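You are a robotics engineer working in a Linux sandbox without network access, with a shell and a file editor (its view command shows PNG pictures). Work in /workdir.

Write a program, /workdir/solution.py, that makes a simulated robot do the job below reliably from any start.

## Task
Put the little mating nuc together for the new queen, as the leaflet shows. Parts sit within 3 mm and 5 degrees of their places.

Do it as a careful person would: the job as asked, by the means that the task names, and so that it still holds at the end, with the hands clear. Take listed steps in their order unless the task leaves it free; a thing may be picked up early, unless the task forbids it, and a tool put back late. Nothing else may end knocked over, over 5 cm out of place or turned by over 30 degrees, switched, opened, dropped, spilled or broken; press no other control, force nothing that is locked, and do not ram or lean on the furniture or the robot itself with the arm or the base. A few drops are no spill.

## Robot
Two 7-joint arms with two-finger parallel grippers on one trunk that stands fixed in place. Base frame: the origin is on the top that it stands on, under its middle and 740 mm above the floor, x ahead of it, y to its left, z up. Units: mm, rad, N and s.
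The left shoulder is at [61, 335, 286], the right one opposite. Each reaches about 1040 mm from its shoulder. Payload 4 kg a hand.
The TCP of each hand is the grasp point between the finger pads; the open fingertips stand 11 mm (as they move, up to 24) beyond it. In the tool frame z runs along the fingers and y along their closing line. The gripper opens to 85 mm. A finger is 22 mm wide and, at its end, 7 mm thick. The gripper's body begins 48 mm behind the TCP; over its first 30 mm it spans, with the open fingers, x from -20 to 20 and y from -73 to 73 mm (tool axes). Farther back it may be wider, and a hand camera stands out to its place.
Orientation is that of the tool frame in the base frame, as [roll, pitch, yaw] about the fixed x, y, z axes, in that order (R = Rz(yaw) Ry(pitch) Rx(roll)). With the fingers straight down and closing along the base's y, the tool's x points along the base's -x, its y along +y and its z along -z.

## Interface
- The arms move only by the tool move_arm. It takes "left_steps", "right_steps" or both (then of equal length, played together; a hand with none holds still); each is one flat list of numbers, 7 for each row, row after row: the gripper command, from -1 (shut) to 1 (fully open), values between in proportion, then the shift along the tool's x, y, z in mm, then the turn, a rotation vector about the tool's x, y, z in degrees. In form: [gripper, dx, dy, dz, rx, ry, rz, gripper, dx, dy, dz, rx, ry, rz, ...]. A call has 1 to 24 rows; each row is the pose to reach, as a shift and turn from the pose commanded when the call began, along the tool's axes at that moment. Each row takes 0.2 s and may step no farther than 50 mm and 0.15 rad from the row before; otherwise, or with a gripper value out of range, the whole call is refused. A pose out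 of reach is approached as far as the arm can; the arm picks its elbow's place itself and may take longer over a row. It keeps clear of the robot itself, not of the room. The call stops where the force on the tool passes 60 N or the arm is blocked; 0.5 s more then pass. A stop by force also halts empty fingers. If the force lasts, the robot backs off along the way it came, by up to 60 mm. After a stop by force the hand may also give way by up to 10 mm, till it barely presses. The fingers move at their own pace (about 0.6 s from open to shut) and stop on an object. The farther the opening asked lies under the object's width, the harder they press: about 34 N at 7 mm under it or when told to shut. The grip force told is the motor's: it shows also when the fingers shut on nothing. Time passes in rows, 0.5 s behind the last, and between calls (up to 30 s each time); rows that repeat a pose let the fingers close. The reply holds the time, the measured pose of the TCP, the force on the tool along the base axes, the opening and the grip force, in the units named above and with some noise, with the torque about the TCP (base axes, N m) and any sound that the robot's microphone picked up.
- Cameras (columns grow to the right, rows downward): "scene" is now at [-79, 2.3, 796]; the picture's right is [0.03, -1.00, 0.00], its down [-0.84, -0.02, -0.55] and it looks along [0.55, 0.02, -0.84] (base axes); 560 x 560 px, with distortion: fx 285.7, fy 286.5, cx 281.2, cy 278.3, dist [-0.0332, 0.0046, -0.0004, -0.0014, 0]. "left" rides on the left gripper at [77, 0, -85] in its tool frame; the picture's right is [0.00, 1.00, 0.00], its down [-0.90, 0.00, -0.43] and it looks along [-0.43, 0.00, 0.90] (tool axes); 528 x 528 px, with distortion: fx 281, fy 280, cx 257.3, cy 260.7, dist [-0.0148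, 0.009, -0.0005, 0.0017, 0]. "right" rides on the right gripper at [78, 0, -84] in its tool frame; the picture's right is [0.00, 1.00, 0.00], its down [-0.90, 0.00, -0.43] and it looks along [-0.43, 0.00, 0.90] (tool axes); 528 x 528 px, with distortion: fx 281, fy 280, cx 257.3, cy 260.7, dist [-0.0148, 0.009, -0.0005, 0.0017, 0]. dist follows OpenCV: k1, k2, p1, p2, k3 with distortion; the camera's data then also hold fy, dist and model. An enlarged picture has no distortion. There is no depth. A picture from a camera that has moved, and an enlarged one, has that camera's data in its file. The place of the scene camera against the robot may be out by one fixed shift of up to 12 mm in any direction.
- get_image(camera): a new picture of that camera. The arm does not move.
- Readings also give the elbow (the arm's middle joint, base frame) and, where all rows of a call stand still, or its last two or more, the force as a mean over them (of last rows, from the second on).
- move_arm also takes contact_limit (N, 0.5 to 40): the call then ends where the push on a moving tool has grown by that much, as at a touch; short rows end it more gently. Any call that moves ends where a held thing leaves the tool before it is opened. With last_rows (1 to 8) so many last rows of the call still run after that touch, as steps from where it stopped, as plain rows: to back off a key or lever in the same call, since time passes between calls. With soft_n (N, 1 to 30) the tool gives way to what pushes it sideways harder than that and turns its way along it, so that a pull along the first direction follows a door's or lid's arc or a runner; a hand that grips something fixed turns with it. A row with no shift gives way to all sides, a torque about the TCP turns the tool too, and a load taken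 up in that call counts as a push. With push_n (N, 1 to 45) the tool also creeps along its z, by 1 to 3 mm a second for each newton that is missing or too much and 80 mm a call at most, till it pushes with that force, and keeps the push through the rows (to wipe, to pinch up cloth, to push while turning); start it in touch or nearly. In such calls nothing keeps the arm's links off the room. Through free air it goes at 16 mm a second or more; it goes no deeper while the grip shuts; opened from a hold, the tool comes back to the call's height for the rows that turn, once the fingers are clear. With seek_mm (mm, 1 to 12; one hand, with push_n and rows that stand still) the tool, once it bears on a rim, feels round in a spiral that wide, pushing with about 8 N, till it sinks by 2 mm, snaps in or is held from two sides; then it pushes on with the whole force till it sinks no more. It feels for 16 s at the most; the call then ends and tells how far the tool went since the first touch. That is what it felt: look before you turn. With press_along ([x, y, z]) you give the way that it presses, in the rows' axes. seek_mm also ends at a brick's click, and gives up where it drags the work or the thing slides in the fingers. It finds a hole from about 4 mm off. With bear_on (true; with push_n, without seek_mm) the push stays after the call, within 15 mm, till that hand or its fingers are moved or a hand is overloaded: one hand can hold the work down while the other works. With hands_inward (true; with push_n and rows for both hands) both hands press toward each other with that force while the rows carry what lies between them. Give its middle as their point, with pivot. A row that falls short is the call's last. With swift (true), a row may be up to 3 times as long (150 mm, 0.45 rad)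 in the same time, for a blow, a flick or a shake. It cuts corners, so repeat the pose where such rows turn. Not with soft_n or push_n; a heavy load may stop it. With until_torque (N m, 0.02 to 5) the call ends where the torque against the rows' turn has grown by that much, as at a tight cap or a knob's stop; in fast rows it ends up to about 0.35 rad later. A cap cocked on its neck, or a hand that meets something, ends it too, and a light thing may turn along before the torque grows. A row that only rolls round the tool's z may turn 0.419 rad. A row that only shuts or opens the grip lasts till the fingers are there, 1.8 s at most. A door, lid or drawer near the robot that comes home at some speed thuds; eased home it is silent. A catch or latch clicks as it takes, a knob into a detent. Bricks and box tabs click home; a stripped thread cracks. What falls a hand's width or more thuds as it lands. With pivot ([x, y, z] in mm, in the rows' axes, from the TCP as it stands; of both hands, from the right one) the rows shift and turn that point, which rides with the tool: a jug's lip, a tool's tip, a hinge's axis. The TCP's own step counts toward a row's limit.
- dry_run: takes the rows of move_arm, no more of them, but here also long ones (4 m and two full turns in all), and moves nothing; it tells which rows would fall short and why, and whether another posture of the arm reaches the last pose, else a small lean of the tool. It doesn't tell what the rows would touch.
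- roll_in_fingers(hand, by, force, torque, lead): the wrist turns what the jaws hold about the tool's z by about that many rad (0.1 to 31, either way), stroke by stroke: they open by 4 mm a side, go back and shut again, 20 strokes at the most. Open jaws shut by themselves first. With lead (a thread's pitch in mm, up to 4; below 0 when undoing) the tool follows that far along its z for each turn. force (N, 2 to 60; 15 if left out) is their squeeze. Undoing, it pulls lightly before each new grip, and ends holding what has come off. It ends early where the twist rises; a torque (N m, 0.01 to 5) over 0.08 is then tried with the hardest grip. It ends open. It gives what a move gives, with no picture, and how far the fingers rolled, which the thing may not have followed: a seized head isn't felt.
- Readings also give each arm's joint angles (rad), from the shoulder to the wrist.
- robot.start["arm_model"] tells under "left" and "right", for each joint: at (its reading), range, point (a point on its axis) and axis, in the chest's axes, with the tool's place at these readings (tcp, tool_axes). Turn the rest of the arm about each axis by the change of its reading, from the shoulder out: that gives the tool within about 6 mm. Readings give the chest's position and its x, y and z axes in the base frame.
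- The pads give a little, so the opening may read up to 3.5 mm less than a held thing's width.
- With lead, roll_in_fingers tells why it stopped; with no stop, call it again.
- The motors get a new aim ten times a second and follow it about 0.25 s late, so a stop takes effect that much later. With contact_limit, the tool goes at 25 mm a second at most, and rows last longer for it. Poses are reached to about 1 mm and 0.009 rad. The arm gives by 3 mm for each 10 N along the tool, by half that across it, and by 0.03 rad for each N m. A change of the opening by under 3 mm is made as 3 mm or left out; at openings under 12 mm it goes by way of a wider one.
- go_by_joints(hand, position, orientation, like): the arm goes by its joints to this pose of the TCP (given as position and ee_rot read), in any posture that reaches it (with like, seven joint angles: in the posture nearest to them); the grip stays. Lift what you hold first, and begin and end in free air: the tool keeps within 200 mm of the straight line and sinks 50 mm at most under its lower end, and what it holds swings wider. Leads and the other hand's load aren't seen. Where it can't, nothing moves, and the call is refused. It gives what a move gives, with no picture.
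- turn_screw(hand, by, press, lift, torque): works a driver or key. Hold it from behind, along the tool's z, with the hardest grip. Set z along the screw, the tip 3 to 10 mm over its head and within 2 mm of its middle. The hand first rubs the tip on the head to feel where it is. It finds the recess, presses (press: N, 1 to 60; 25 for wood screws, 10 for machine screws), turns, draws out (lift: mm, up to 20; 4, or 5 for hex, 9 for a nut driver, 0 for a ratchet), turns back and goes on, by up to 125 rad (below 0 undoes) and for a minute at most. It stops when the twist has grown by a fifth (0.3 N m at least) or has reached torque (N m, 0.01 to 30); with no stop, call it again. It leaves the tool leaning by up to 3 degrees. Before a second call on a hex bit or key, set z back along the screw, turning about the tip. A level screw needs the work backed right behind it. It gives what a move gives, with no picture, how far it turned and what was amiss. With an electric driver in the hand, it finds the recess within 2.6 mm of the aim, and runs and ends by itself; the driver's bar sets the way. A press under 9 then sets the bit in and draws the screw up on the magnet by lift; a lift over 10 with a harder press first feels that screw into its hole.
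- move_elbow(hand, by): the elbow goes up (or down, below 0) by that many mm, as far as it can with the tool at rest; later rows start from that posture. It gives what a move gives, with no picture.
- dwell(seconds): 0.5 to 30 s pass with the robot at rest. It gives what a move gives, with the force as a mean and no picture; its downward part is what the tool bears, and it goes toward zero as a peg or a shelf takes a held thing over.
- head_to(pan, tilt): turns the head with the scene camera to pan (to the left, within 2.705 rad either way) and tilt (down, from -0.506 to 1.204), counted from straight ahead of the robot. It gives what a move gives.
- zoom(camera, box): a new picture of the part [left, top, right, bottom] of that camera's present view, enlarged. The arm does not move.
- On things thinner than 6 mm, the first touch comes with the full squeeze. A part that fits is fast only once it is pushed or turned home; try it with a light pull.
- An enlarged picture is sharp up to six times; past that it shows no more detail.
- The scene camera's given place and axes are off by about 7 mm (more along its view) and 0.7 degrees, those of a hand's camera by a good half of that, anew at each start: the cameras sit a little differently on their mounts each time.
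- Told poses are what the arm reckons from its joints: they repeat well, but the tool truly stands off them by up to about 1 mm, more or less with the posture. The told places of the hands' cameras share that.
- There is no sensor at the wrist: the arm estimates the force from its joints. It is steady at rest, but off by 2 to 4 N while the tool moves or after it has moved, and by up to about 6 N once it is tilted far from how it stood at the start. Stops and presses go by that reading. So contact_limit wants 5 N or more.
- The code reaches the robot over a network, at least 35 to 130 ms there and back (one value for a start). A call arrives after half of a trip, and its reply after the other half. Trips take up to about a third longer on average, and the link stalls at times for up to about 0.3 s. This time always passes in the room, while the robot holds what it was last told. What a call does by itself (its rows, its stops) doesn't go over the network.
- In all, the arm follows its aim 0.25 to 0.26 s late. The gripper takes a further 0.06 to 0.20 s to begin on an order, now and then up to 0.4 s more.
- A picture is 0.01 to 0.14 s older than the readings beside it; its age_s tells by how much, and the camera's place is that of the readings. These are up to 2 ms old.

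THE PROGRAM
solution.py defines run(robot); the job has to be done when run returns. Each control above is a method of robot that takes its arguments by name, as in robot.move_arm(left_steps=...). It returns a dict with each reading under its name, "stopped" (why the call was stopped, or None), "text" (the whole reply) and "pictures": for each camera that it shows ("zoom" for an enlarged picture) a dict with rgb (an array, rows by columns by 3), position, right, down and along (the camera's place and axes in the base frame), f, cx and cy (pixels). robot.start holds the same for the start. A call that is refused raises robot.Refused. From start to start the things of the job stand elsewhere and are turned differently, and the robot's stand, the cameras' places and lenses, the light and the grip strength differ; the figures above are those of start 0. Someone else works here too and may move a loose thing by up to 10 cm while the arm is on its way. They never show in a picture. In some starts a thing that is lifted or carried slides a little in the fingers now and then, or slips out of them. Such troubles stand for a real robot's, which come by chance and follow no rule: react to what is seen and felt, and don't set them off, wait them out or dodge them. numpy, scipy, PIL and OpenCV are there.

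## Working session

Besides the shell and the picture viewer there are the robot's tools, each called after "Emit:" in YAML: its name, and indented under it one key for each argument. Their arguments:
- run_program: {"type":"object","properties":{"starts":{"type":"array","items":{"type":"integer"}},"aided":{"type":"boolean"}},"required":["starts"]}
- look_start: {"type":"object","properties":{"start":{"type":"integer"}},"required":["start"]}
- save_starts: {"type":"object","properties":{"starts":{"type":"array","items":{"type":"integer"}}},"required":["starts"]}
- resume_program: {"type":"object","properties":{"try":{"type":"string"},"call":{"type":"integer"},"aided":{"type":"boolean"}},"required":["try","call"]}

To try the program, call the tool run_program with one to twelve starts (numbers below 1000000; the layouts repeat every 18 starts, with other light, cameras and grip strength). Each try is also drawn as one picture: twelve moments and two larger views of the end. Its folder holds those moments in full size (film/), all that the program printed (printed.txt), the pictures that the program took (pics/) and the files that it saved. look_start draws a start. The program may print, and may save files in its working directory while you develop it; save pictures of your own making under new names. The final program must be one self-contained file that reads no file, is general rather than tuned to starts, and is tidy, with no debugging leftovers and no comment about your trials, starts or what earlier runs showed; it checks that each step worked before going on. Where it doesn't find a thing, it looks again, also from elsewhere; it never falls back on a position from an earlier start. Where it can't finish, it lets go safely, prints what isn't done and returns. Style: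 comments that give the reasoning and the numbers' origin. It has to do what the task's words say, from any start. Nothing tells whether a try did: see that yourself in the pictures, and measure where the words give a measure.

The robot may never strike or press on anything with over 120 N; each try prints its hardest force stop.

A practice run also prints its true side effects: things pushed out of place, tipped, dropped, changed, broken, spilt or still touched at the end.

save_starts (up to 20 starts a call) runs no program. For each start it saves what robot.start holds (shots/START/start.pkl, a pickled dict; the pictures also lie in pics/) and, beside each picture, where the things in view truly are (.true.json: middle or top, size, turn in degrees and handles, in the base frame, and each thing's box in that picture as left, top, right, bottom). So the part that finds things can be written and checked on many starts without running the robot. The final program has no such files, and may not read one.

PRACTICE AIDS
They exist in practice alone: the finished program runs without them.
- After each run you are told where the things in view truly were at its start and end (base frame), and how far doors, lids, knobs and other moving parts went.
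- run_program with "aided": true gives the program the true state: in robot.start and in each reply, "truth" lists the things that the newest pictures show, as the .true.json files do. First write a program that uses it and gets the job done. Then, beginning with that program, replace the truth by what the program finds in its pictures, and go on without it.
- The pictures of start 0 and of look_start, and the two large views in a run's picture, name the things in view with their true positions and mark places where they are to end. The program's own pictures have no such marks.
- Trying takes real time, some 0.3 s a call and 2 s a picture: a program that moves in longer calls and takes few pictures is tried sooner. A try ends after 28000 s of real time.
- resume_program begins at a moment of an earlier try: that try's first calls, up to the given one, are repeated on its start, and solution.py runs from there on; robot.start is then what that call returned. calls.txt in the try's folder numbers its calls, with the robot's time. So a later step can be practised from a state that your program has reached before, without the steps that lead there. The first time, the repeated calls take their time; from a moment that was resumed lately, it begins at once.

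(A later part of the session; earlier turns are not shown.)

```bash
cd /workdir; cat src/e_arm.py src/f_grips.py; cat build.py nd3.py
```

```text
# ---------------------------------------------------------------- the arms

DOWN = pose(R=np.diag([-1.0, 1.0, -1.0]))  # fingers straight down


class Trouble(Exception):
    """A step did not work out as planned."""


class Hemmed(Trouble):
    """The fingers can't get at a part where it lies."""


def rows_between(A, B, long_way=False, mm=45, degrees=8):
    """Poses from A to B in steps that one row may make. The fingers swing the short way and roll either way."""
    across = np.cross(A[:3, 2], B[:3, 2])
    swing = unit(across) * np.arctan2(np.linalg.norm(across), A[:3, 2] @ B[:3, 2])
    roll = np.radians(heading(inv(pose(R=rot(swing)) @ A) @ B))
    if long_way:
        roll -= np.copysign(2 * np.pi, roll)
    count = int(max(apart(A, B) / mm, np.degrees(np.hypot(roll, np.linalg.norm(swing))) / degrees)) + 1
    return [pose(A[:3, 3] + k * (B[:3, 3] - A[:3, 3]), rot(k * swing) @ A[:3, :3] @ rot(k * roll * EZ))
            for k in np.arange(1, count + 1) / count]


def raised(T, by):
    return shift(z=by) @ T


class Arm:
    """One arm: its joints' geometry, its camera, its last readings and the opening that it was last asked for."""

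    def __init__(self, name, start):
        self.name, self.side = name, 1 if name == "left" else -1
        model, chest = start["arm_model"][name], pose(start["chest position"], np.transpose(start["chest axes"]))
        self.zero, self.range = np.array(model["at"]), np.array(model["range"])
        self.points, self.axes = apply(chest, model["point"]), unit(model["axis"] @ chest[:3, :3].T)
        self.tool = chest @ pose(model["tcp"], Rotation.from_matrix(np.transpose(model["tool_axes"])).as_matrix())
        self.read(start)
        self.asked, self.camera = 85, Camera(name)
        self.eye = inv(self.T) @ View(start["pictures"][name], self.camera).told
        # Home is out to the arm's side, above the leaflet's height, with all joints near the middle of their ranges.
        q = np.array([-0.2 * self.side, 0.3, 0, 1.4, 0, 1.4, 0])
        T = shift(440, 420 * self.side, 350) @ turn(EZ, heading(self.chain(q)[0] @ DOWN)) @ DOWN
        self.home = self.parked = T, self.follow(q, rows_between(self.chain(q)[0], T))[-1]

    def read(self, reply):
        position, turned, force, joints, self.opening = (
            reply[f"{self.name}_{key}"] for key in ("position", "ee_rot", "force", "joint angles", "opening"))
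        self.T = pose(position, Rotation.from_euler("xyz", turned).as_matrix())
        self.force, self.q = np.array(force), np.array(joints)

    def chain(self, q):
        """The tool's pose at these joint angles, and a point and the axis of each joint."""
        R, p, points, axes = np.eye(3), np.zeros(3), [], []
        for point, axis, by in zip(self.points, self.axes, q - self.zero):
            points.append(R @ point + p)
            axes.append(R @ axis)
            R = R @ rot(axis * by)
            p = points[-1] - R @ point
        return pose(p, R) @ self.tool, np.array(points), np.array(axes)

    def balls(self, q):
        """The links as a string of balls (x, y, z, radius), from the foot to the gripper."""
        points = self.chain(q)[1]
        stations = [points[0] * (1, 1, 0), points[1], points[3], points[5], points[6]]
        centres = np.vstack([np.linspace(a, b, n) for a, b, n in zip(stations, stations[1:], (5, 8, 6, 4))])
        return np.c_[centres, np.full(len(centres), 58)]

    def might_reach(self, T):
        """A quick test. By the arm model, the wrist lies 310 mm behind the TCP and 245 to 730 mm off the shoulder."""
        return 290 < np.linalg.norm(apply(T, (0, 0, -310)) - self.points[1]) < 715

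    def pulled_in(self, T):
        """The pose, drawn level toward the shoulder as far as it needs to be within reach."""
        *level, up = apply(T, (0, 0, -310)) - self.points[1]
        excess = np.linalg.norm(level) - np.sqrt(max(700 ** 2 - up ** 2, 0))
        return shift(*(-unit(level) * max(excess, 0))) @ T

    def follow(self, q, rows):
        """The joints at each row, as the arm takes the least joint motion; None if one would come near its limit."""
        course = []
        low, high = np.minimum(self.range[:, 0] + 0.15, q), np.maximum(self.range[:, 1] - 0.15, q)
        low[3] = min(0.35, q[3])  # a stretched elbow makes the other joints race
        for row in rows:
            for _ in range(2):
                T, points, axes = self.chain(q)
                J = np.vstack([np.cross(axes, T[:3, 3] - points).T / 300, axes.T])
                miss = np.append((row[:3, 3] - T[:3, 3]) / 300, cv2.Rodrigues(row[:3, :3] @ T[:3, :3].T)[0])
                step = J.T @ np.linalg.solve(J @ J.T + 1e-4 * np.eye(6), miss)
                q = q + step
                if np.abs(step).max() > 0.5:
                    return None
            if np.any(q < low - 0.02) or np.any(q > high + 0.02):
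                return None
            course.append(q)
        return course


# ---------------------------------------------------------------- ways to hold the parts, and their places in the nuc

class Grip:
    """The tool's pose in a part's frame, the width between the pads, and how much the grip is disliked."""

    def __init__(self, T, width, cost):
        self.T, self.width, self.cost = T, width, cost

    def bent(self, aside, deeper, lean, skew):
        """This grip shifted between the pads (mm) and turned about the fingertips (degrees)."""
        tips = shift(z=fingertip(self.width) - 4)
        T = self.T @ tips @ shift(aside, 0, deeper) @ turn(EY, lean) @ turn(EX, skew) @ inv(tips)
        return Grip(T, self.width, self.cost + 1)


def bearing(shape, grip):
    """The area (mm^2) on which the weaker pad would bear; 0 if something wider than the grip is in its way."""
    x, z = (a.ravel() for a in np.meshgrid(np.arange(-10, 11, 2), fingertip(grip.width) - np.arange(0.5, 14)))
    pads = [apply(grip.T, np.c_[x, np.full(len(x), s * (grip.width / 2 + 5)), z]) for s in (1, -1)]
    gaps = [shape.entries(*ends).min(1) * (grip.width + 10) - 5 for ends in (pads, pads[::-1])]
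    return min(2 * np.sum(gap < 0.8) * (gap.min() > -1) for gap in gaps)


def grips(anchors, closing, width, approaches, beyond, leans=(0,), cost=0.0, skews=(0,)):
    """Grips with the fingertips so far beyond an anchor, leaning about the closing line, the camera on either side.
    A skew leans the hand toward one finger, to keep it off a wall; friction holds the part askew between the pads."""
    found = []
    for anchor, approach, lean, skew, side in itertools.product(anchors, approaches, leans, skews, (1, -1)):
        y, z = side * unit(closing), apply(turn(closing, lean), approach)
        depth = beyond + width / 2 * abs(np.sin(np.radians(skew))) - fingertip(width)
        T = pose(anchor, np.c_[np.cross(y, z), y, z]) @ turn(EX, skew) @ shift(z=depth)
        found.append(Grip(T, width, cost + abs(lean) / 25 + abs(skew) / 5))
    return found


def round_grips(anchor, width, approach, beyond, leans, cost=0.0):
    return [grip for a in np.radians(range(0, 180, 30))
            for grip in grips([anchor], (np.cos(a), np.sin(a), 0), width, [approach], beyond, leans, cost)]


def odd_grips(shape, T, count=900):
    """Random grips from above on any two facing surfaces of a shape that lies at T. The broad ones near its middle
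    cost the least."""
    found, (points, normals, _), down, depths = [], shape.skin.values(), -T[2, :3], np.arange(0.25, 80, 0.5)
    for i in RANDOM.choice(np.flatnonzero(np.abs(normals @ down) < 0.85), count):
        inside = shape.distances(points[i] - depths[:, None] * normals[i]).min(1) < 0
        widths = depths[1:][inside[:-1] & ~inside[1:]] - 0.25
        if len(widths):
            width = RANDOM.choice(widths)
            anchor, approach = points[i] - width / 2 * normals[i], unit(down - down @ normals[i] * normals[i])
            lean, skew = RANDOM.normal(0, (22, 6))
            pair = grips([anchor], normals[i], width, [approach], RANDOM.uniform(-2, 10), [lean], 5, [skew])
            if (area := bearing(shape, pair[0])) > 45:
                for grip in pair:
                    grip.cost += 200 / area + np.linalg.norm(np.cross(anchor - shape.middle, down)) / 30
                found += pair
    return found


SLIGHT, WIDE = (0, 12, -12, 25, -25), (0, 20, -20, 40, -40)
ANY = (0, 22, -22, 45, -45, 67, -67, 90, -90)

# The bars are held by their top 8 mm only: deeper, the fingers' links would meet the nuc's ledge or the next part.
# The costly grips serve to take up a part that lies on its side, for the other hand to take it over.
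FRAME_GRIPS = (grips([(0, 0, 74)], EX, 12, [-EZ], 4, SLIGHT)
               + grips([(0, y, 74) for y in (-30, 30)], EX, 12, [-EZ], 4, WIDE, 3)
               + grips([(0, y, 39) for y in (-28, 0, 28)], EZ, 78, [EX, -EX], 2.5, SLIGHT, 4)
               + grips([(0, y, 72) for y in (-61, 61)], EZ, 12, [EX, -EX], 3, (0,), 6)
               + grips([(0, 45, 30)], EX, 8, [-EY], 4, WIDE, 4) + grips([(0, -45, 30)], EX, 8, [EY], 4, WIDE, 4)
               + grips([(0, 0, 4)], EX, 8, [EZ], 4, WIDE, 4))
EXCLUDER_GRIPS = (grips([(0, 0, 81)], EX, 12, [-EZ], 4, SLIGHT)
                  + grips([(0, y, 81) for y in (-20, 20)], EX, 12, [-EZ], 4, WIDE, 3)
                  + grips([(2.3, y, 80) for y in (-20, 20)], EZ, 10, [-EX], 0, (0,), 6)
                  + grips([(-2.3, y, 80) for y in (-20, 20)], EZ, 10, [EX], 0, (0,), 6)
                  + grips([(2.3, 0, z) for z in (80, 72, 68)], EY, 60, [-EX], 0, (0,), 7)
                  + grips([(-2.3, 0, z) for z in (80, 72, 68)], EY, 60, [EX], 0, (0,), 7)
                  + grips([(0, 48, 35)], EX, 3, [-EY], 8, ANY, 4) + grips([(0, -48, 35)], EX, 3, [EY], 8, ANY, 4)
                  + grips([(0, 0, 5)], EX, 3, [EZ], 8, WIDE, 4))
FEEDER_GRIPS = (grips([(0, 0, 68)], EY, 12, [-EZ], 9, SLIGHT)
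                + grips([(0, y, 66) for y in (-28, 28)], EX, 56, [-EZ], 6, WIDE, 4))
SLIDE_GRIPS = (grips([(0, -15.5, 67)], EX, 14, [apply(turn(EX, 10), -EZ)], 5, (0, -10, 15, 35, 55, 80))
               + grips([(0, 0, z) for z in (18, 30, 36, 42, 54)], EX, 48, [EY, -EY], 4, WIDE, 2, (0, 8, -8))
               + grips([(0, 0, 6)], EX, 48, [EZ], 8, WIDE, 2)
               + grips([(0, 0, z) for z in (12, 30)], EX, 48, [EY], 0, (0,), 8)
               + grips([(x, 0, 37) for x in (-12, 12)], EZ, 74, [EY, -EY], 3, SLIGHT, 4)
               + grips([(18, 0, 25)], EY, 3, [-EX], 8, WIDE, 2) + grips([(-18, 0, 25)], EY, 3, [EX], 8, WIDE, 2)
               + grips([(0, 0, 6)], EY, 3, [EZ], 8, WIDE, 2))
for slide_grip in SLIDE_GRIPS[:12]:  # from the knob's side, the camera sees the slide's foot and the channel
    slide_grip.cost += 3 * (slide_grip.T[0, 1] > 0)
CROWN_GRIPS = round_grips((20, 0, 11), 15, -EZ, 5, SLIGHT[:3])
for crown_grip in CROWN_GRIPS:  # from over the near end, the camera sees three of the clear board's edges
    crown_grip.cost += 1.5 * (1 - crown_grip.T[0, 0])
PLUG_GRIPS = (round_grips((0, 0, 27), 24, -EZ, 5, (0,)) + round_grips((0, 0, 28.5), 24, -EZ, 4, (22, -22))
              + round_grips((0, 0, 31), 24, -EZ, 3.5, (42, -42), 6) + round_grips((0, 0, 6), 15, EZ, 3, ANY, 3)
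              + grips([(0, 0, 16.5)], EZ, 33, [EY, -EY], 4, WIDE, 4))
CORK_GRIPS = (round_grips((0, 0, 16), 34, -EZ, 4, ANY) + round_grips((0, 0, 4), 24, EZ, 3, SLIGHT[:3], 3)
              + grips([(0, 0, 11)], EZ, 22, [EY, -EY], 4, WIDE, 4))
ROOF_GRIPS = grips([(0, 0, 44)], EY, 16, [-EZ], 7, SLIGHT)


class Part(Thing):
    """A part and what is to become of it.

    seat: its origin in the body's frame when it is in. turns: the headings in which it fits there. stops: offsets from
    the seat at which it is looked at on its way in; the second is 7 mm above where it first has to fit. nudges: the
    directions in which that fit is tight. homes: its poses in the board's racks. key: the height in the part at which
    it has to fit. push: the force (N) with which it may be pushed home; tapered ends need more to centre themselves.
    """

    def __init__(self, name, shape, grips_=(), seat=None, turns=(), stops=(), nudges=(), homes=(), key=0, push=8):
        super().__init__(shape)
        self.name, self.grips, self.nudges, self.homes = name, grips_, nudges, homes
        self.key, self.push = key * EZ, push
        self.seats = [pose(seat) @ turn(EZ, degrees) for degrees in turns]
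        self.stops = [np.array(stop if np.ndim(stop) else (0, 0, stop), float) for stop in stops]
        self.round = len(turns) > 2
        self.grip = None  # by which it is held
        self.anchor = None  # its pose in the fingers when it was last seen to have moved there
        self.views = []  # close pictures of it where it lies now
        self.sure = False  # is its pose known well enough to reach for it?
        self.last = None  # where it was lost from sight
        self.source = None  # where it was taken from


def list_steps():
    """The leaflet's steps in their order; within a step the order is free."""
    both, any_way = (0, 180), range(0, 360, 30)
    slides = [Part(name, shape, SLIDE_GRIPS, (x, -70.3, 8), (0,), [(0, -3, 115), 48, 32], [EY, EX],
                   [shift(rack, -115, MAT) @ turn(EZ, a) for a in both])
              for name, shape, x, rack in (("vent slide", GREEN, CHANNEL, -20), ("entrance slide", RED, -CHANNEL, -95))]
    return [
        [Part("queen excluder", EXCLUDER, EXCLUDER_GRIPS, (GROOVE, 0, 12), both, [118, 94, 79, 62], [EX, EY],
              [shift(-349, -75, MAT)])],
        [Part("feeder", FEEDER, FEEDER_GRIPS, (63.1, 0, 12), both, [118, 94, 74], [EY, EX])],
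        [Part("comb frame", FRAME, FRAME_GRIPS, (x, 0, 19), both, [110, 29, 17], [EY], [shift(rack, -75, MAT)], key=66)
         for x, rack in zip(NOTCHES, (-175, -233, -291))],
        slides,
        [Part("crown board", CROWN, CROWN_GRIPS, (0, 0, 99), (0,), [55, 15], [EY, EX],
              [shift(275, -88, 19) @ turn(EZ, a) for a in both])],
        [Part("cork", CORK, CORK_GRIPS, (FEED_HOLE, 0, 93), any_way, [45, 16], [EX, EY], [shift(118, -120, 22)],
              push=14),
         Part("cell plug", PLUG, PLUG_GRIPS, (CELL_HOLE, 0, 82.5), any_way, [55, 26], [EX, EY], [shift(50, -120, 11)],
              push=14)],
        [Part("roof", ROOF, ROOF_GRIPS, (0, 0, 97), both, [55, 18], [EY, EX])],
    ]


import glob,sys
s=''.join(open(f).read() for f in sorted(glob.glob('/workdir/src/*.py')))
if 'final' not in sys.argv: s+='\n\n'+open('/workdir/dbg.py').read()+''.join(open(f).read() for f in sys.argv[1:])
open('/workdir/solution.py','w').write(s); print(len(s.splitlines()),'lines')
_CAP[0] = 1600
```

```bash
cd /workdir; cat src/g_cell.py
```

```text
# ---------------------------------------------------------------- moving and looking

RELEASE = 5  # mm by which the jaws open to let go in the nuc; there is no room for more beside the end frames


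def lean(T):
    """Degrees by which a tool's fingers point off straight down."""
    return 180 - tilt(T)


def backed(T, by):
    return T @ shift(z=-by)


def unturned(goal, T, key):
    """The goal in the orientation of T if that is near enough, with the key point (tool frame) kept in its place.

    The wrist's joints stick within 0.009 rad, so asking for a smaller turn only shakes the tool about.
    """
    return goal if angle(T, goal) > 0.6 else pose(apply(goal, key) - T[:3, :3] @ key, T[:3, :3])


class Cell:
    """The robot among the things on the table: it knows where they are, moves clear of them and looks at them."""

    def __init__(self, robot):
        self.robot = robot
        self.arms = {name: Arm(name, robot.start) for name in ("left", "right")}
        self.scene = Camera("scene")
        self.board, self.leaflet, self.body = Thing(BOARD), Thing(LEAFLET, slack=25), Part("nuc body", BODY)
        self.steps = list_steps()
        self.parts = [part for step in self.steps for part in step]
        self.mast = Thing(MAST, np.eye(4))
        self.spare = 0  # mm more room for the links in a plan for later, when the real posture will differ a little

    def other(self, arm):
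        return self.arms["left" if arm.name == "right" else "right"]

    def tools(self):
        return {name: arm.T for name, arm in self.arms.items()}

    def things(self, *but):
        """All things whose poses are known, but these."""
        return [t for t in (self.board, self.leaflet, self.body, *self.parts)
                if t.T is not None and t not in but and not (self.body in but and t.holder is self.body)]

    def load(self, arm):
        return next((part for part in self.parts if part.holder == arm.name), None)

    # ---- room

    def gap(self, T, opening, obstacles, load=None):
        """The narrowest gap, up to 40 mm, from a gripper at T and its load (a thing in the tool frame) to the table
        and the obstacles."""
        points, room = gripper_probes(round(opening))
        if load is not None:
            points = np.vstack([points, apply(load.T, load.shape.probes)])
            room = np.append(room, np.zeros(len(load.shape.probes)))
        gap = min(40, (points @ T[2, :3] + T[2, 3] - room).min())
        for thing in obstacles:
            shape, relative = thing.shape, inv(thing.place(self.tools())) @ T
            reach = np.maximum(shape.high - shape.middle, 0) + 45 + thing.slack
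            if np.any(np.abs(apply(relative, (0, 0, -50)) - shape.middle) > reach + 200):
                continue
            local = apply(relative, points)
            near = np.all(np.abs(local - shape.middle) < reach, 1)
            if near.any():
                gap = min(gap, (shape.distance(local[near]) - room[near]).min() - thing.slack)
                if gap < 15 and shape.radius < 100:  # a thin part could slip between those probes
                    theirs = apply(inv(relative), shape.probes)
                    gap = min(gap, gripper_shape(round(opening)).distance(theirs).min())
                    if load is not None:
                        gap = min(gap, load.shape.distance(apply(inv(load.T), theirs)).min())
        return gap

    def obstacles(self, arm, *but):
        """What this arm has to keep clear of: the things, the mast and the other hand."""
        other = self.other(arm)
        return self.things(self.load(arm), *but) + [self.mast, Thing(gripper_shape(round(other.opening)), other.T)]

    def links_clear(self, arm, q):
        mine, theirs = arm.balls(q)[6:, :3], self.other(arm).balls(self.other(arm).q)[:, :3]
        mine = np.vstack([mine, apply(arm.chain(q)[0], [(60, 0, -110), (0, 0, -90)])])
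        gaps = [np.linalg.norm(mine[:, None] - theirs, axis=2).min() - 122, mine[:-2, 2].min() - 125]
        if self.leaflet.T is not None:
            gaps.append(LEAFLET.distance(apply(inv(self.leaflet.T), mine[:-2])).min() - 66)
        return min(gaps) > self.spare

    def route(self, arm, goal, start=None, q=None, load=None, but=None, opening=None):
        """Rows to the goal through free air, and the joints there; None if there is no way.

        The straight way is tried first, then ways up, over and down, each with the wrist rolling either way round.
        """
        start, q, load = (arm.T, arm.q, self.load(arm)) if start is None else (start, q, load)
        obstacles, opening = self.obstacles(arm, but), min(opening or arm.asked or arm.opening, 85)
        points = gripper_probes(round(opening))[0]
        if load is not None:
            points = np.vstack([points, apply(load.T, load.shape.corners)])
        ends = (start, goal)
        lows = [apply(T, points)[:, 2].min() for T in ends]
        near = [min(12, self.gap(T, opening, obstacles, load) - 1.5) for T in ends]
        # What isn't modelled, or has been moved unseen, is 116 mm high at most; the leaflet is 265 mm high.
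        for height in (0, 135, 200, 310)[int(min(lows) < 125 and apart(start, goal) > 130):]:
            up, over = (arm.pulled_in(raised(T, height - low)) if low < height else T for T, low in zip(ends, lows))
            for long_way in (False, True):
                legs = [rows_between(start, up) + [up] if up is not start else [], rows_between(up, over, long_way),
                        [over] + rows_between(over, goal) if over is not goal else []]
                wanted = np.repeat([near[0], 12 if height else min(near), near[1]], [len(leg) for leg in legs])
                rows = sum(legs, [])
                course = arm.follow(q, rows)
                if course is None:
                    continue
                halves = [nudged(A, step_between(A, B) / 2) for A, B in zip([start] + rows, rows)]
                wanted = np.minimum(wanted, np.maximum(min(near), [min(apart(T, E) for E in ends) / 4 for T in halves]))
                checks = [*zip(rows, wanted), *zip(halves, wanted)]
                if (all(self.gap(T, opening, obstacles, load) >= least for T, least in checks)
                        and all(self.links_clear(arm, joints) for joints in course[::-2])):
                    return rows, course[-1]
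        return None

    @contextmanager
    def imagined(self, arm, T, q):
        """For planning: as if the arm stood so."""
        real = arm.T, arm.q, self.spare
        arm.T, arm.q, self.spare = T, q, 5
        try:
            yield
        finally:
            arm.T, arm.q, self.spare = real

    # ---- moves

    def take_in(self, reply):
        for arm in self.arms.values():
            arm.read(reply)
            part = self.load(arm)
            if part is not None and arm.asked == 0 and arm.opening < max(part.grip.width - 5, 0.5):
                part.last, arm.asked = apply(arm.T @ part.T, part.shape.middle), part.grip.width + RELEASE
                part.T, part.holder, part.sure, part.fallen = None, None, False, True
                raise Trouble(f"the {part.name} has left the fingers")

    def play(self, arm, rows, then_open=None, **options):
        """Run the tool through these poses, and in the last set another opening if one is given.
        Tells why the robot stopped early, or None."""
        for first in range(0, len(rows), 20):  # 20 rows turn by less than half a turn
            moves = [inv(arm.T) @ row for row in rows[first:first + 20]]
            steps = [float(x) for M in moves for x in (arm.asked / 42.5 - 1, *M[:3, 3], *np.degrees(rotvec(M)))]
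            if then_open and first + 20 >= len(rows):
                arm.asked, steps[-7] = then_open, then_open / 42.5 - 1
            reply = self.robot.move_arm(**{f"{arm.name}_steps": steps}, **options)
            self.take_in(reply)
            if reply["stopped"]:
                return reply["stopped"]
        return None

    def jaws(self, arm, opening):
        arm.asked = min(opening, 85)
        self.play(arm, [arm.T])

    def feel_to(self, arm, goal, force=7, mm=5, start=None):
        """A slow straight move that ends at a touch; tells whether it got there. If the tool is not quite at the
        given start, the first row brings it onto the line."""
        return self.play(arm, rows_between(arm.T if start is None else start, goal, mm=mm), contact_limit=force) is None

    def travel(self, arm, goal, rows=None):
        if rows is None:
            rows = (self.route(arm, goal) or [None])[0]
        if rows is None:
            raise Trouble(f"the {arm.name} hand has no free way")
        stopped = self.play(arm, rows)
        if stopped or apart(arm.T, goal) > 12 or angle(arm.T, goal) > 3:
            raise Trouble(f"the {arm.name} hand did not arrive: {stopped or 'it fell short'}")

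    def park(self, arm, tidy=False):
        """Put the hand out of the way. Tidy, or with its joints wound up: into the home posture too."""
        home, q = arm.home
        if apart(arm.T, home) > 20:
            roll = heading(pose(R=Rotation.align_vectors([-EZ], [arm.T[:3, 2]])[0].as_matrix()) @ arm.T @ DOWN)
            for more in (0, 60, -60, 120, -120, 180):
                goal = pose(home[:3, 3]) @ turn(EZ, roll + more) @ DOWN
                way = self.route(arm, goal)
                if way:
                    self.travel(arm, goal, way[0])
                    break
            else:
                self.play(arm, rows_between(arm.T, arm.pulled_in(raised(arm.T, max(0, 370 - arm.T[2, 3])))))
                tidy = True
        wound_up = np.abs(arm.q[[0, 2, 4]]).max() > 1.7 or arm.q[[1, 5]].min() < 0
        if tidy or (wound_up and self.load(arm) is None):
            turned = Rotation.from_matrix(home[:3, :3]).as_euler("xyz")
            with suppress(self.robot.Refused):  # then nothing has moved, and the plans start from this posture
                self.take_in(self.robot.go_by_joints(hand=arm.name, position=home[:3, 3].tolist(),
                                                     orientation=turned.tolist(), like=q.tolist()))
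        arm.parked = arm.T, arm.q

    def plan_or_tidy(self, arm, plan, *arguments):
        """Make a plan for an arm; if there is one only from the home posture, go there first."""
        found = plan(arm, *arguments)
        if not found:
            with self.imagined(arm, *arm.home):
                hopeful = plan(arm, *arguments)
            if hopeful:
                self.park(arm, tidy=True)
                found = plan(arm, *arguments)
        return found

    # ---- looks

    def look(self, arm, target=None, radius=None):
        """A picture from a hand's camera (or with None from the scene camera), enlarged round a target if given."""
        camera = arm.camera if arm else self.scene
        first = self.robot.start["pictures"][camera.name]
        size = len(first["rgb"])
        centre, half = np.full(2, size / 2), size / 2
        if target is not None:
            T = (arm.T @ arm.eye if arm else View(first, camera).told) @ camera.mount
            *across, depth = apply(inv(T), target)
            scale = first["f"] / max(depth, 1)
            half = np.clip(radius * scale, size / 12, size / 2)  # six times enlarged is the most that shows more
            centre = np.clip((first["cx"], first["cy"]) + scale * np.array(across), half, size - half)
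        picture = self.robot.zoom(camera=camera.name, box=[*map(float, centre - half), *map(float, centre + half)])
        balls = np.vstack([a.balls(a.q)[:None if a is not arm else -4] for a in self.arms.values()])
        openings = {name: a.opening for name, a in self.arms.items()}
        view = View(picture["pictures"]["zoom"], camera, self.tools(), openings, balls)
        if arm:  # the joints' readings place the camera more truly than the picture's data do
            view.told = arm.T @ arm.eye
        return view

    def go_and_see(self, arm, points, earlier=(), slants=(35,), distances=(220, 300), subjects=(), room=15):
        """Bring the hand's camera to where it sees these points well, from another side than the earlier views."""
        target, options = (points.min(0) + points.max(0)) / 2, []
        for azimuth, slant, distance in itertools.product(range(0, 360, 30), slants, distances):
            # The target is put 13.5 degrees off the tool's axis, where the fingers hide the least around it.
            T = turn(EZ, azimuth) @ turn(EY, 13.5 - slant) @ DOWN
            sight = apply(T @ turn(EY, -13.5), EZ)
            T[:3, 3] = target - distance * sight - T[:3, :3] @ arm.eye[:3, 3]
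            alike = max([unit(target - view.T[:3, 3]) @ sight for view in earlier], default=0)
            if arm.might_reach(T):
                effort = apart(arm.T, T) / 400 + angle(arm.T, T) / 150 + RANDOM.random() / 3
                loss = 12 * max(alike - 0.65, 0) + (distance - distances[0]) / 100 + abs(slant - slants[0]) / 30
                options.append((effort + loss, T))
        obstacles, other, good = self.obstacles(arm), self.other(arm), []
        if self.gap(arm.T, 85, obstacles) > 15:  # open fingers hide less
            arm.asked = 85
        for cost, T in sorted(options, key=lambda option: option[0]):
            if len(good) < 14 and self.gap(T, arm.asked, obstacles) > room:
                hidden = covered(apply(T, arm.eye[:3, 3]), points, [t for t in obstacles if t not in subjects],
                                 self.tools(), other.balls(other.q))
                good.append((cost + 5 * hidden.mean(), T))
        for _, T in sorted(good, key=lambda option: option[0]):
            way = self.route(arm, T)
            if way:
                return self.travel(arm, T, way[0])
        raise Trouble(f"the {arm.name} hand finds no place to look from")

    def free_arm_for(self, point):
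        """The empty hand that is nearer to a point; the other one makes room."""
        arm = min((a for a in self.arms.values() if self.load(a) is None),
                  key=lambda a: np.linalg.norm(a.points[1] - point) + np.linalg.norm(a.T[:3, 3] - point) / 4)
        self.park(self.other(arm))
        return arm
```

```bash
cd /workdir; cat src/h_watch.py
```

```text
# ---------------------------------------------------------------- finding the things and keeping track of them

SEEN = 0.16  # agreement from which a close picture shows the thing; a wrong pose scores under 0.1
FIXED = [1e-3] * 3 + [1e-5] * 3  # deviations of a prior that lets nothing move


def middle_of(thing):
    return apply(thing.place(), thing.shape.middle)


def displacement(shape, A, B):
    """How far any corner of a shape is apart between two poses."""
    return np.linalg.norm(apply(A, shape.hull) - apply(B, shape.hull), axis=1).max()


def lookalikes(shape, T):
    """The pose, and those that look much like it: half turns about the middle of the shape's main solid, or about the
    crown board's knob. The stubby round parts have nearly the same outline however they lie."""
    centres = [shape.middle if shape in (FRAME, FEEDER, CORK, PLUG) else shape.solids[0].corners.mean(0)]
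    centres += [shape.solids[1].corners.mean(0)] * (shape is CROWN)
    turns = [turn(axis, 180) for axis in ((EZ,) if shape in (BODY, CROWN, ROOF) else (EX, EY, EZ))]
    if shape in (CORK, PLUG):
        turns = [pose(R=Rotation.align_vectors([axis], [EZ])[0].as_matrix()) for axis in even_directions(30)]
    return [T] + [T @ pose(centre) @ R @ pose(-centre) for centre in centres for R in turns]


def pinched(part, T):
    """A part's pose in the tool frame once the jaws have shut on it at T. Flat pads square and centre what they hold,
    but leave a round knob turned as it was."""
    off = T @ part.grip.T
    spin = rotvec(off) * (EY + EZ if part.shape is CROWN else EY)
    pinch = shift(z=fingertip(part.grip.width) - 5)
    return pinch @ pose((inv(pinch) @ off @ pinch)[:3, 3] * (1, 0, 1), rot(spin)) @ inv(pinch) @ inv(part.grip.T)


class Watch(Cell):
    def survey(self):
        """Find everything, and on the way learn how the cameras sit on their mounts."""
        for arm in self.arms.values():  # nothing is known yet: up first, then aside
            self.play(arm, rows_between(arm.T, arm.pulled_in(raised(arm.T, max(0, 350 - arm.T[2, 3])))))
        for arm in sorted(self.arms.values(), key=lambda a: -a.side * a.T[1, 3]):
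            self.park(arm)
        board, body = self.board, self.body
        wide = self.look(None)
        balance(wide)
        best_of(board, search_board(wide), [wide], [], (20, 10, 6), 4, standing)
        scene = self.look(None, board.T[:3, 3], 520)
        balance(scene, [board])
        # The leaflet is white like several parts, so it has to be known first. It stands about square to the board.
        poses = search(LEAFLET, [scene], [board], 0, board.T[:3, 3], wanted=2)
        x, y, _ = apply(inv(board.T), poses[0][:3, 3])
        poses += [board.T @ shift(x + dx, y + dy, -board.T[2, 3]) for dx in range(-80, 81, 40) for dy in (-30, 0, 30)]
        leaflets = [T for _, T in best_of(self.leaflet, poses, [scene], [board], (30, 15, 8), 4, standing)[:3]]
        body.T = search(BODY, [scene], self.things(), MAT, board.T[:3, 3], 430)[0]

        # Each hand looks at its end of the board, then at the body from two sides, which tells its camera's offset.
        views = []
        ends = sorted(apply(board.T, [(-270, -10, 30), (270, -10, 30)]), key=lambda end: -end[1])
        for arm, end in zip(self.arms.values(), ends):
            self.park(self.other(arm))
            self.go_and_see(arm, end[None], slants=(10, 25), distances=(340, 300), room=30)
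            views.append(self.look(arm))
            balance(views[-1], self.things())
            for count, distance in enumerate((320, 250)):
                earlier = views[len(views) - count:]
                self.go_and_see(arm, middle_of(body)[None], earlier, (30, 20), (distance, 320), [body], room=30)
                views.append(self.look(arm))
        # A camera's own finger pads are the one thing whose place it knows exactly.
        pads, cameras = [Thing(PADS, np.eye(4), name) for name in self.arms], [a.camera for a in self.arms.values()]
        priors = {pad: (pad.T, FIXED) for pad in pads}
        fit(views, pads, (), (16, 10, 6, 3, 1.5), priors, cameras)
        best_of(board, [board.T, board.T @ turn(EZ, 180)], views, [body], (25, 12, 6, 3), 2, standing)
        poses = search(BODY, views, self.things(body), MAT, body.T[:3, 3], wanted=2)
        best_of(body, poses + lookalikes(BODY, poses[0])[1:], views, self.things(), (12, 6, 3), 2, standing)
        for reaches in ((6, 4, 2.5), (4, 2.5, 1.5, 1.5)):
            # The board's rim and racks are rows of like edges, in which a fit may settle one edge off.
            shifted = [board.T @ shift(*way) for way in itertools.product((0, -16, 16, -32, 32), (0, -10, 10))]
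            best_of(board, shifted, views, [body, self.leaflet], (10, 5, 3), 1.5, standing)
            priors[board] = standing(raised(board.T, -board.T[2, 3]), 0.3)
            priors[body] = standing(raised(body.T, MAT - body.T[2, 3]), 0.3)
            fit(views, [board, body, *pads], [self.leaflet], reaches, priors, cameras)
        fit([scene], [board, body], [self.leaflet], (25, 15, 8, 4, 3), {t: (t.T, FIXED) for t in (board, body)},
            [self.scene])
        if agreement(views, board, self.things(), 2) < SEEN / 4:  # its border hardly stands out from the table
            raise Trouble("the board with the parts was not made out")
        body.sure = agreement(views, body, self.things(), 1.5) > SEEN
        views.append(scene)
        leaflets = [T @ shift(x) for T in leaflets for x in (0, 25, -25)]  # a printed frame can pass for its edge
        best_of(self.leaflet, leaflets, views, [board, body], (15, 8, 5), 4, standing)

        # Parts that stand in their racks come first, and large parts before small: what is known misleads no search.
        for part in self.parts:
            if part.homes and self.spot(part, views, in_rack=True)[0][0] < SEEN:
                part.T = None
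        for part in sorted((p for p in self.parts if p.T is None), key=lambda p: -p.shape.radius):
            if self.spot(part, views)[0][0] < SEEN / 2:
                part.T = None
        for part in self.parts:
            part.sure = part.T is not None and tilt(part.T) < 5

    def spot(self, part, views, near=None, in_rack=False):
        """Rough poses of a part from far pictures, as (score, pose), the best first."""
        others, poses = self.things(part), [self.board.T @ home for home in part.homes]
        if in_rack:
            return best_of(part, poses, views, others, (4, 2.5), 1.5, lambda T: (T, [2] * 3 + [0.03] * 3))
        if part is self.body:
            poses = search(BODY, views, others, MAT, near, wanted=3)
            return best_of(part, poses + lookalikes(BODY, poses[0])[1:], views, self.things(), (12, 6, 3), 1.5,
                           lambda T: standing(T, 5))
        return best_of(part, poses + search(part.shape, views, others, near=near), views, others, (8, 4, 2.5), 1.5)

    def inspect(self, part):
        """Look at a resting part from near and from several sides; tells whether it is there."""
        middle, part.views = middle_of(part), []
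        arm = self.free_arm_for(middle)
        points = apply(part.T, part.shape.hull * 0.9 + part.shape.middle * 0.1)
        for slant in (30, 45, 45)[:2 + (part.shape in (RED, GREEN))]:  # a slide's knob may hide under it
            with suppress(Trouble):
                self.go_and_see(arm, points, part.views, (slant, 20), (240, 320), [part])
                part.views.append(self.look(arm, middle, part.shape.radius + 35))
        if not part.views:
            return False
        if part is self.body:
            poses = [part.T] + search(BODY, part.views, self.things(part), MAT, middle, wanted=2)
            score = best_of(part, [turned for T in poses for turned in lookalikes(BODY, T)], part.views, self.things(),
                            (15, 8, 4, 2, 1.2), prior=lambda T: standing(T, 5))
        else:
            others = self.things(part)
            # A search can't find a part that is sunk in its holder or its seat, so these are tried besides.
            poses = [self.board.T @ home for home in part.homes] + [self.body.T @ seat for seat in part.seats[:1]]
            poses = [part.T] + [T for T in poses if np.linalg.norm(apply(T, part.shape.middle) - middle) < 50]
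            best_of(part, poses + search(part.shape, part.views, others, near=middle, wanted=3), part.views, others)
            for _ in range(2):  # the true pose may be two such turns away
                score = best_of(part, lookalikes(part.shape, part.T), part.views, others, (5, 2.5, 1.2, 1))
            # A box on its head has the outline of an open one, and fits as well; the edges within tell them apart.
            for rival, T in score[1:4]:
                mine, theirs = own_edges(part.views, part, others, part.T, T)
                if rival > 0.7 * score[0][0] and theirs > 3 * mine + 60:
                    part.T = T
        if part.round and tilt(part.T) > 8:  # of a round part's headings, take the one with a level x axis
            axis = part.T[:3, 2]
            level = unit(np.cross(EZ, axis))
            part.T = pose(part.T[:3, 3], np.c_[level, np.cross(axis, level), axis])
        # Bare wood passes more easily for a small round part, and the bare mat for the clear board.
        part.sure = score[0][0] > SEEN * (2 if part.round or part.shape.clear else 1.2)
        if part.sure and part.fallen:
            for other in self.neighbours(part):
                self.track(other, part.views)
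                other.sure = False
        return part.sure

    def neighbours(self, part):
        """The loose parts that this one may touch."""
        return [other for other in self.parts if other is not part and other.T is not None and other.holder is None
                and np.linalg.norm(middle_of(other) - middle_of(part)) < other.shape.radius + part.shape.radius]

    def find(self, part, afresh=False):
        """Make sure of a resting part's pose: look where it should be, then around there, then everywhere.
        Afresh: what was taken for the part may have been something else, so begin with everywhere."""
        if afresh:
            part.last = None
        elif part.T is not None:
            if part.sure:
                return
            part.last = middle_of(part)
            if self.inspect(part):
                return
        places = list(apply(self.board.T, [(x, y, 20) for x in (-300, 0, 300) for y in (-110, 110)]))
        for near, spots in ((part.last, [part.last] * 2), (None, places)):
            if spots[0] is None:
                continue
            if part is not self.body:
                part.T = None
            views = []
            for spot in sorted(spots, key=lambda p: p[1]):
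                arm = self.free_arm_for(spot)
                try:
                    self.go_and_see(arm, np.array([(*spot[:2], 40)]), views[-1:], (20, 10, 35), (330, 380), [part], 30)
                except Trouble:
                    continue
                views.append(self.look(arm))
            if near is None:
                self.park(arm)
                views.append(self.look(None, self.board.T[:3, 3], 620))
            for score, part.T in self.spot(part, views, near)[:2] if views else ():
                if score > SEEN / 4 and self.inspect(part):
                    return
        if part is not self.body:
            part.T = None
        raise Trouble(f"the {part.name} is nowhere to be seen")

    def track(self, thing, views, but=None):
        """Bring a resting thing's pose up to date; the agreement with the last of the pictures."""
        start, others, results = thing.T, self.things(but), []
        expected, sigma = standing(start, 2) if thing is self.body else (start, [3, 3, 2, 0.02, 0.02, 0.1])
        for reaches, loose in (((2, 1.2, 1), 1), ((10, 5, 2.5, 1.5, 1), 2)):
            thing.T = start
            fit(views, [thing], others, reaches, {thing: (expected, np.multiply(sigma, loose))})
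            score = agreement(views[-1:], thing, others)
            # Most of the time nothing has moved, so a pose farther off has to agree better by that much more.
            results.append((score / (1 + min(displacement(thing.shape, start, thing.T), 20) / 30), score, thing.T))
        _, score, T = max(results, key=lambda result: result[0])
        thing.T = T if score > SEEN / 2 else start
        return score

    def track_held(self, part, views, fresh=False, side=None):
        """Bring a held part's pose up to date from its own hand's pictures; tells by how many mm it has slipped.

        One camera judges depth poorly, so the pose is kept tied to the anchor unless another agrees clearly better.
        With a picture from the side, by the other hand, the body is fitted too, and so is that camera's place, because
        the two arms' readings disagree by a millimetre or two.
        """
        others, anchor, body, cameras = self.things(), part.anchor, self.body.T, []
        pinch = shift(z=fingertip(part.grip.width) - 5)
        if side:
            cameras, views = [Camera(side.camera.name)], views + [side]
            cameras[0].cast, side.told, side.camera = side.camera.cast, side.T, cameras[0]

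        def attempt(start, reaches, slide, swing):
            part.T, self.body.T = start, body
            priors = {part: (start, [slide, 0.3, slide, 0.004, swing, swing if part.shape is CROWN else 0.004])}
            if side:
                priors[self.body], side.camera.mount = standing(body, 2), np.eye(4)
            fit(views, list(priors), others, reaches, priors, cameras)
            # Its weight can only draw it outward; that it sits deeper than was thought takes two cameras to prove.
            inward = -(inv(pinch) @ part.T @ inv(anchor) @ pinch)[2, 3]
            return agreement(views, part, others) * (inward < (20 if side else 3)), part.T, self.body.T

        reaches = (4, 2.5, 1.5, 1) if fresh or side else (1.5, 1)
        steady = attempt(anchor, reaches, 1.5, 0.015) if fresh else attempt(anchor, reaches, 0.7, 0.005)
        loose = [attempt(anchor, (3, 1.5, 1), 3, 0.05), attempt(shift(z=4.5) @ anchor, (3, 1.5, 1), 3, 0.05),
                 attempt(anchor, (10, 5, 2.5, 1.5, 1), 6, 0.15)]
        if max(result[0] for result in (steady, *loose)) < 1.5 * SEEN:
            loose += [attempt(pinch @ shift(z=dz) @ turn(EY, a) @ inv(pinch) @ anchor, (8, 4, 2, 1), 6, 0.15)
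                      for a, dz in ((0, 6), (12, 2), (-12, 2), (25, 2), (-25, 2), (45, 2), (-45, 2))]
        if fresh and not part.round:  # it may have been moved along the pads while the hand came down
            shifted = [part.grip.bent(aside, 0, 0, 0) for aside in (-45, -30, -15, 15, 30, 45)]
            loose += [attempt(inv(g.T), (8, 4, 2, 1), 6, 0.05) for g in shifted if bearing(part.shape, g) > 20]
        best = max(loose, key=lambda result: result[0])
        slip = displacement(part.shape, anchor, best[1])
        slipped = best[0] > max(1.15 * steady[0], SEEN) and slip > 1.2
        if slipped and best[0] < 1.6 * steady[0] + 0.05:  # most edges lie alike in both poses; the others must decide
            old, new = own_edges(views, part, others, steady[1], best[1])
            slipped = new > 3 * old + 2.5
        _, part.T, self.body.T = best if slipped else steady
        if slipped or fresh:
            part.anchor = part.T
        return slip * slipped
```

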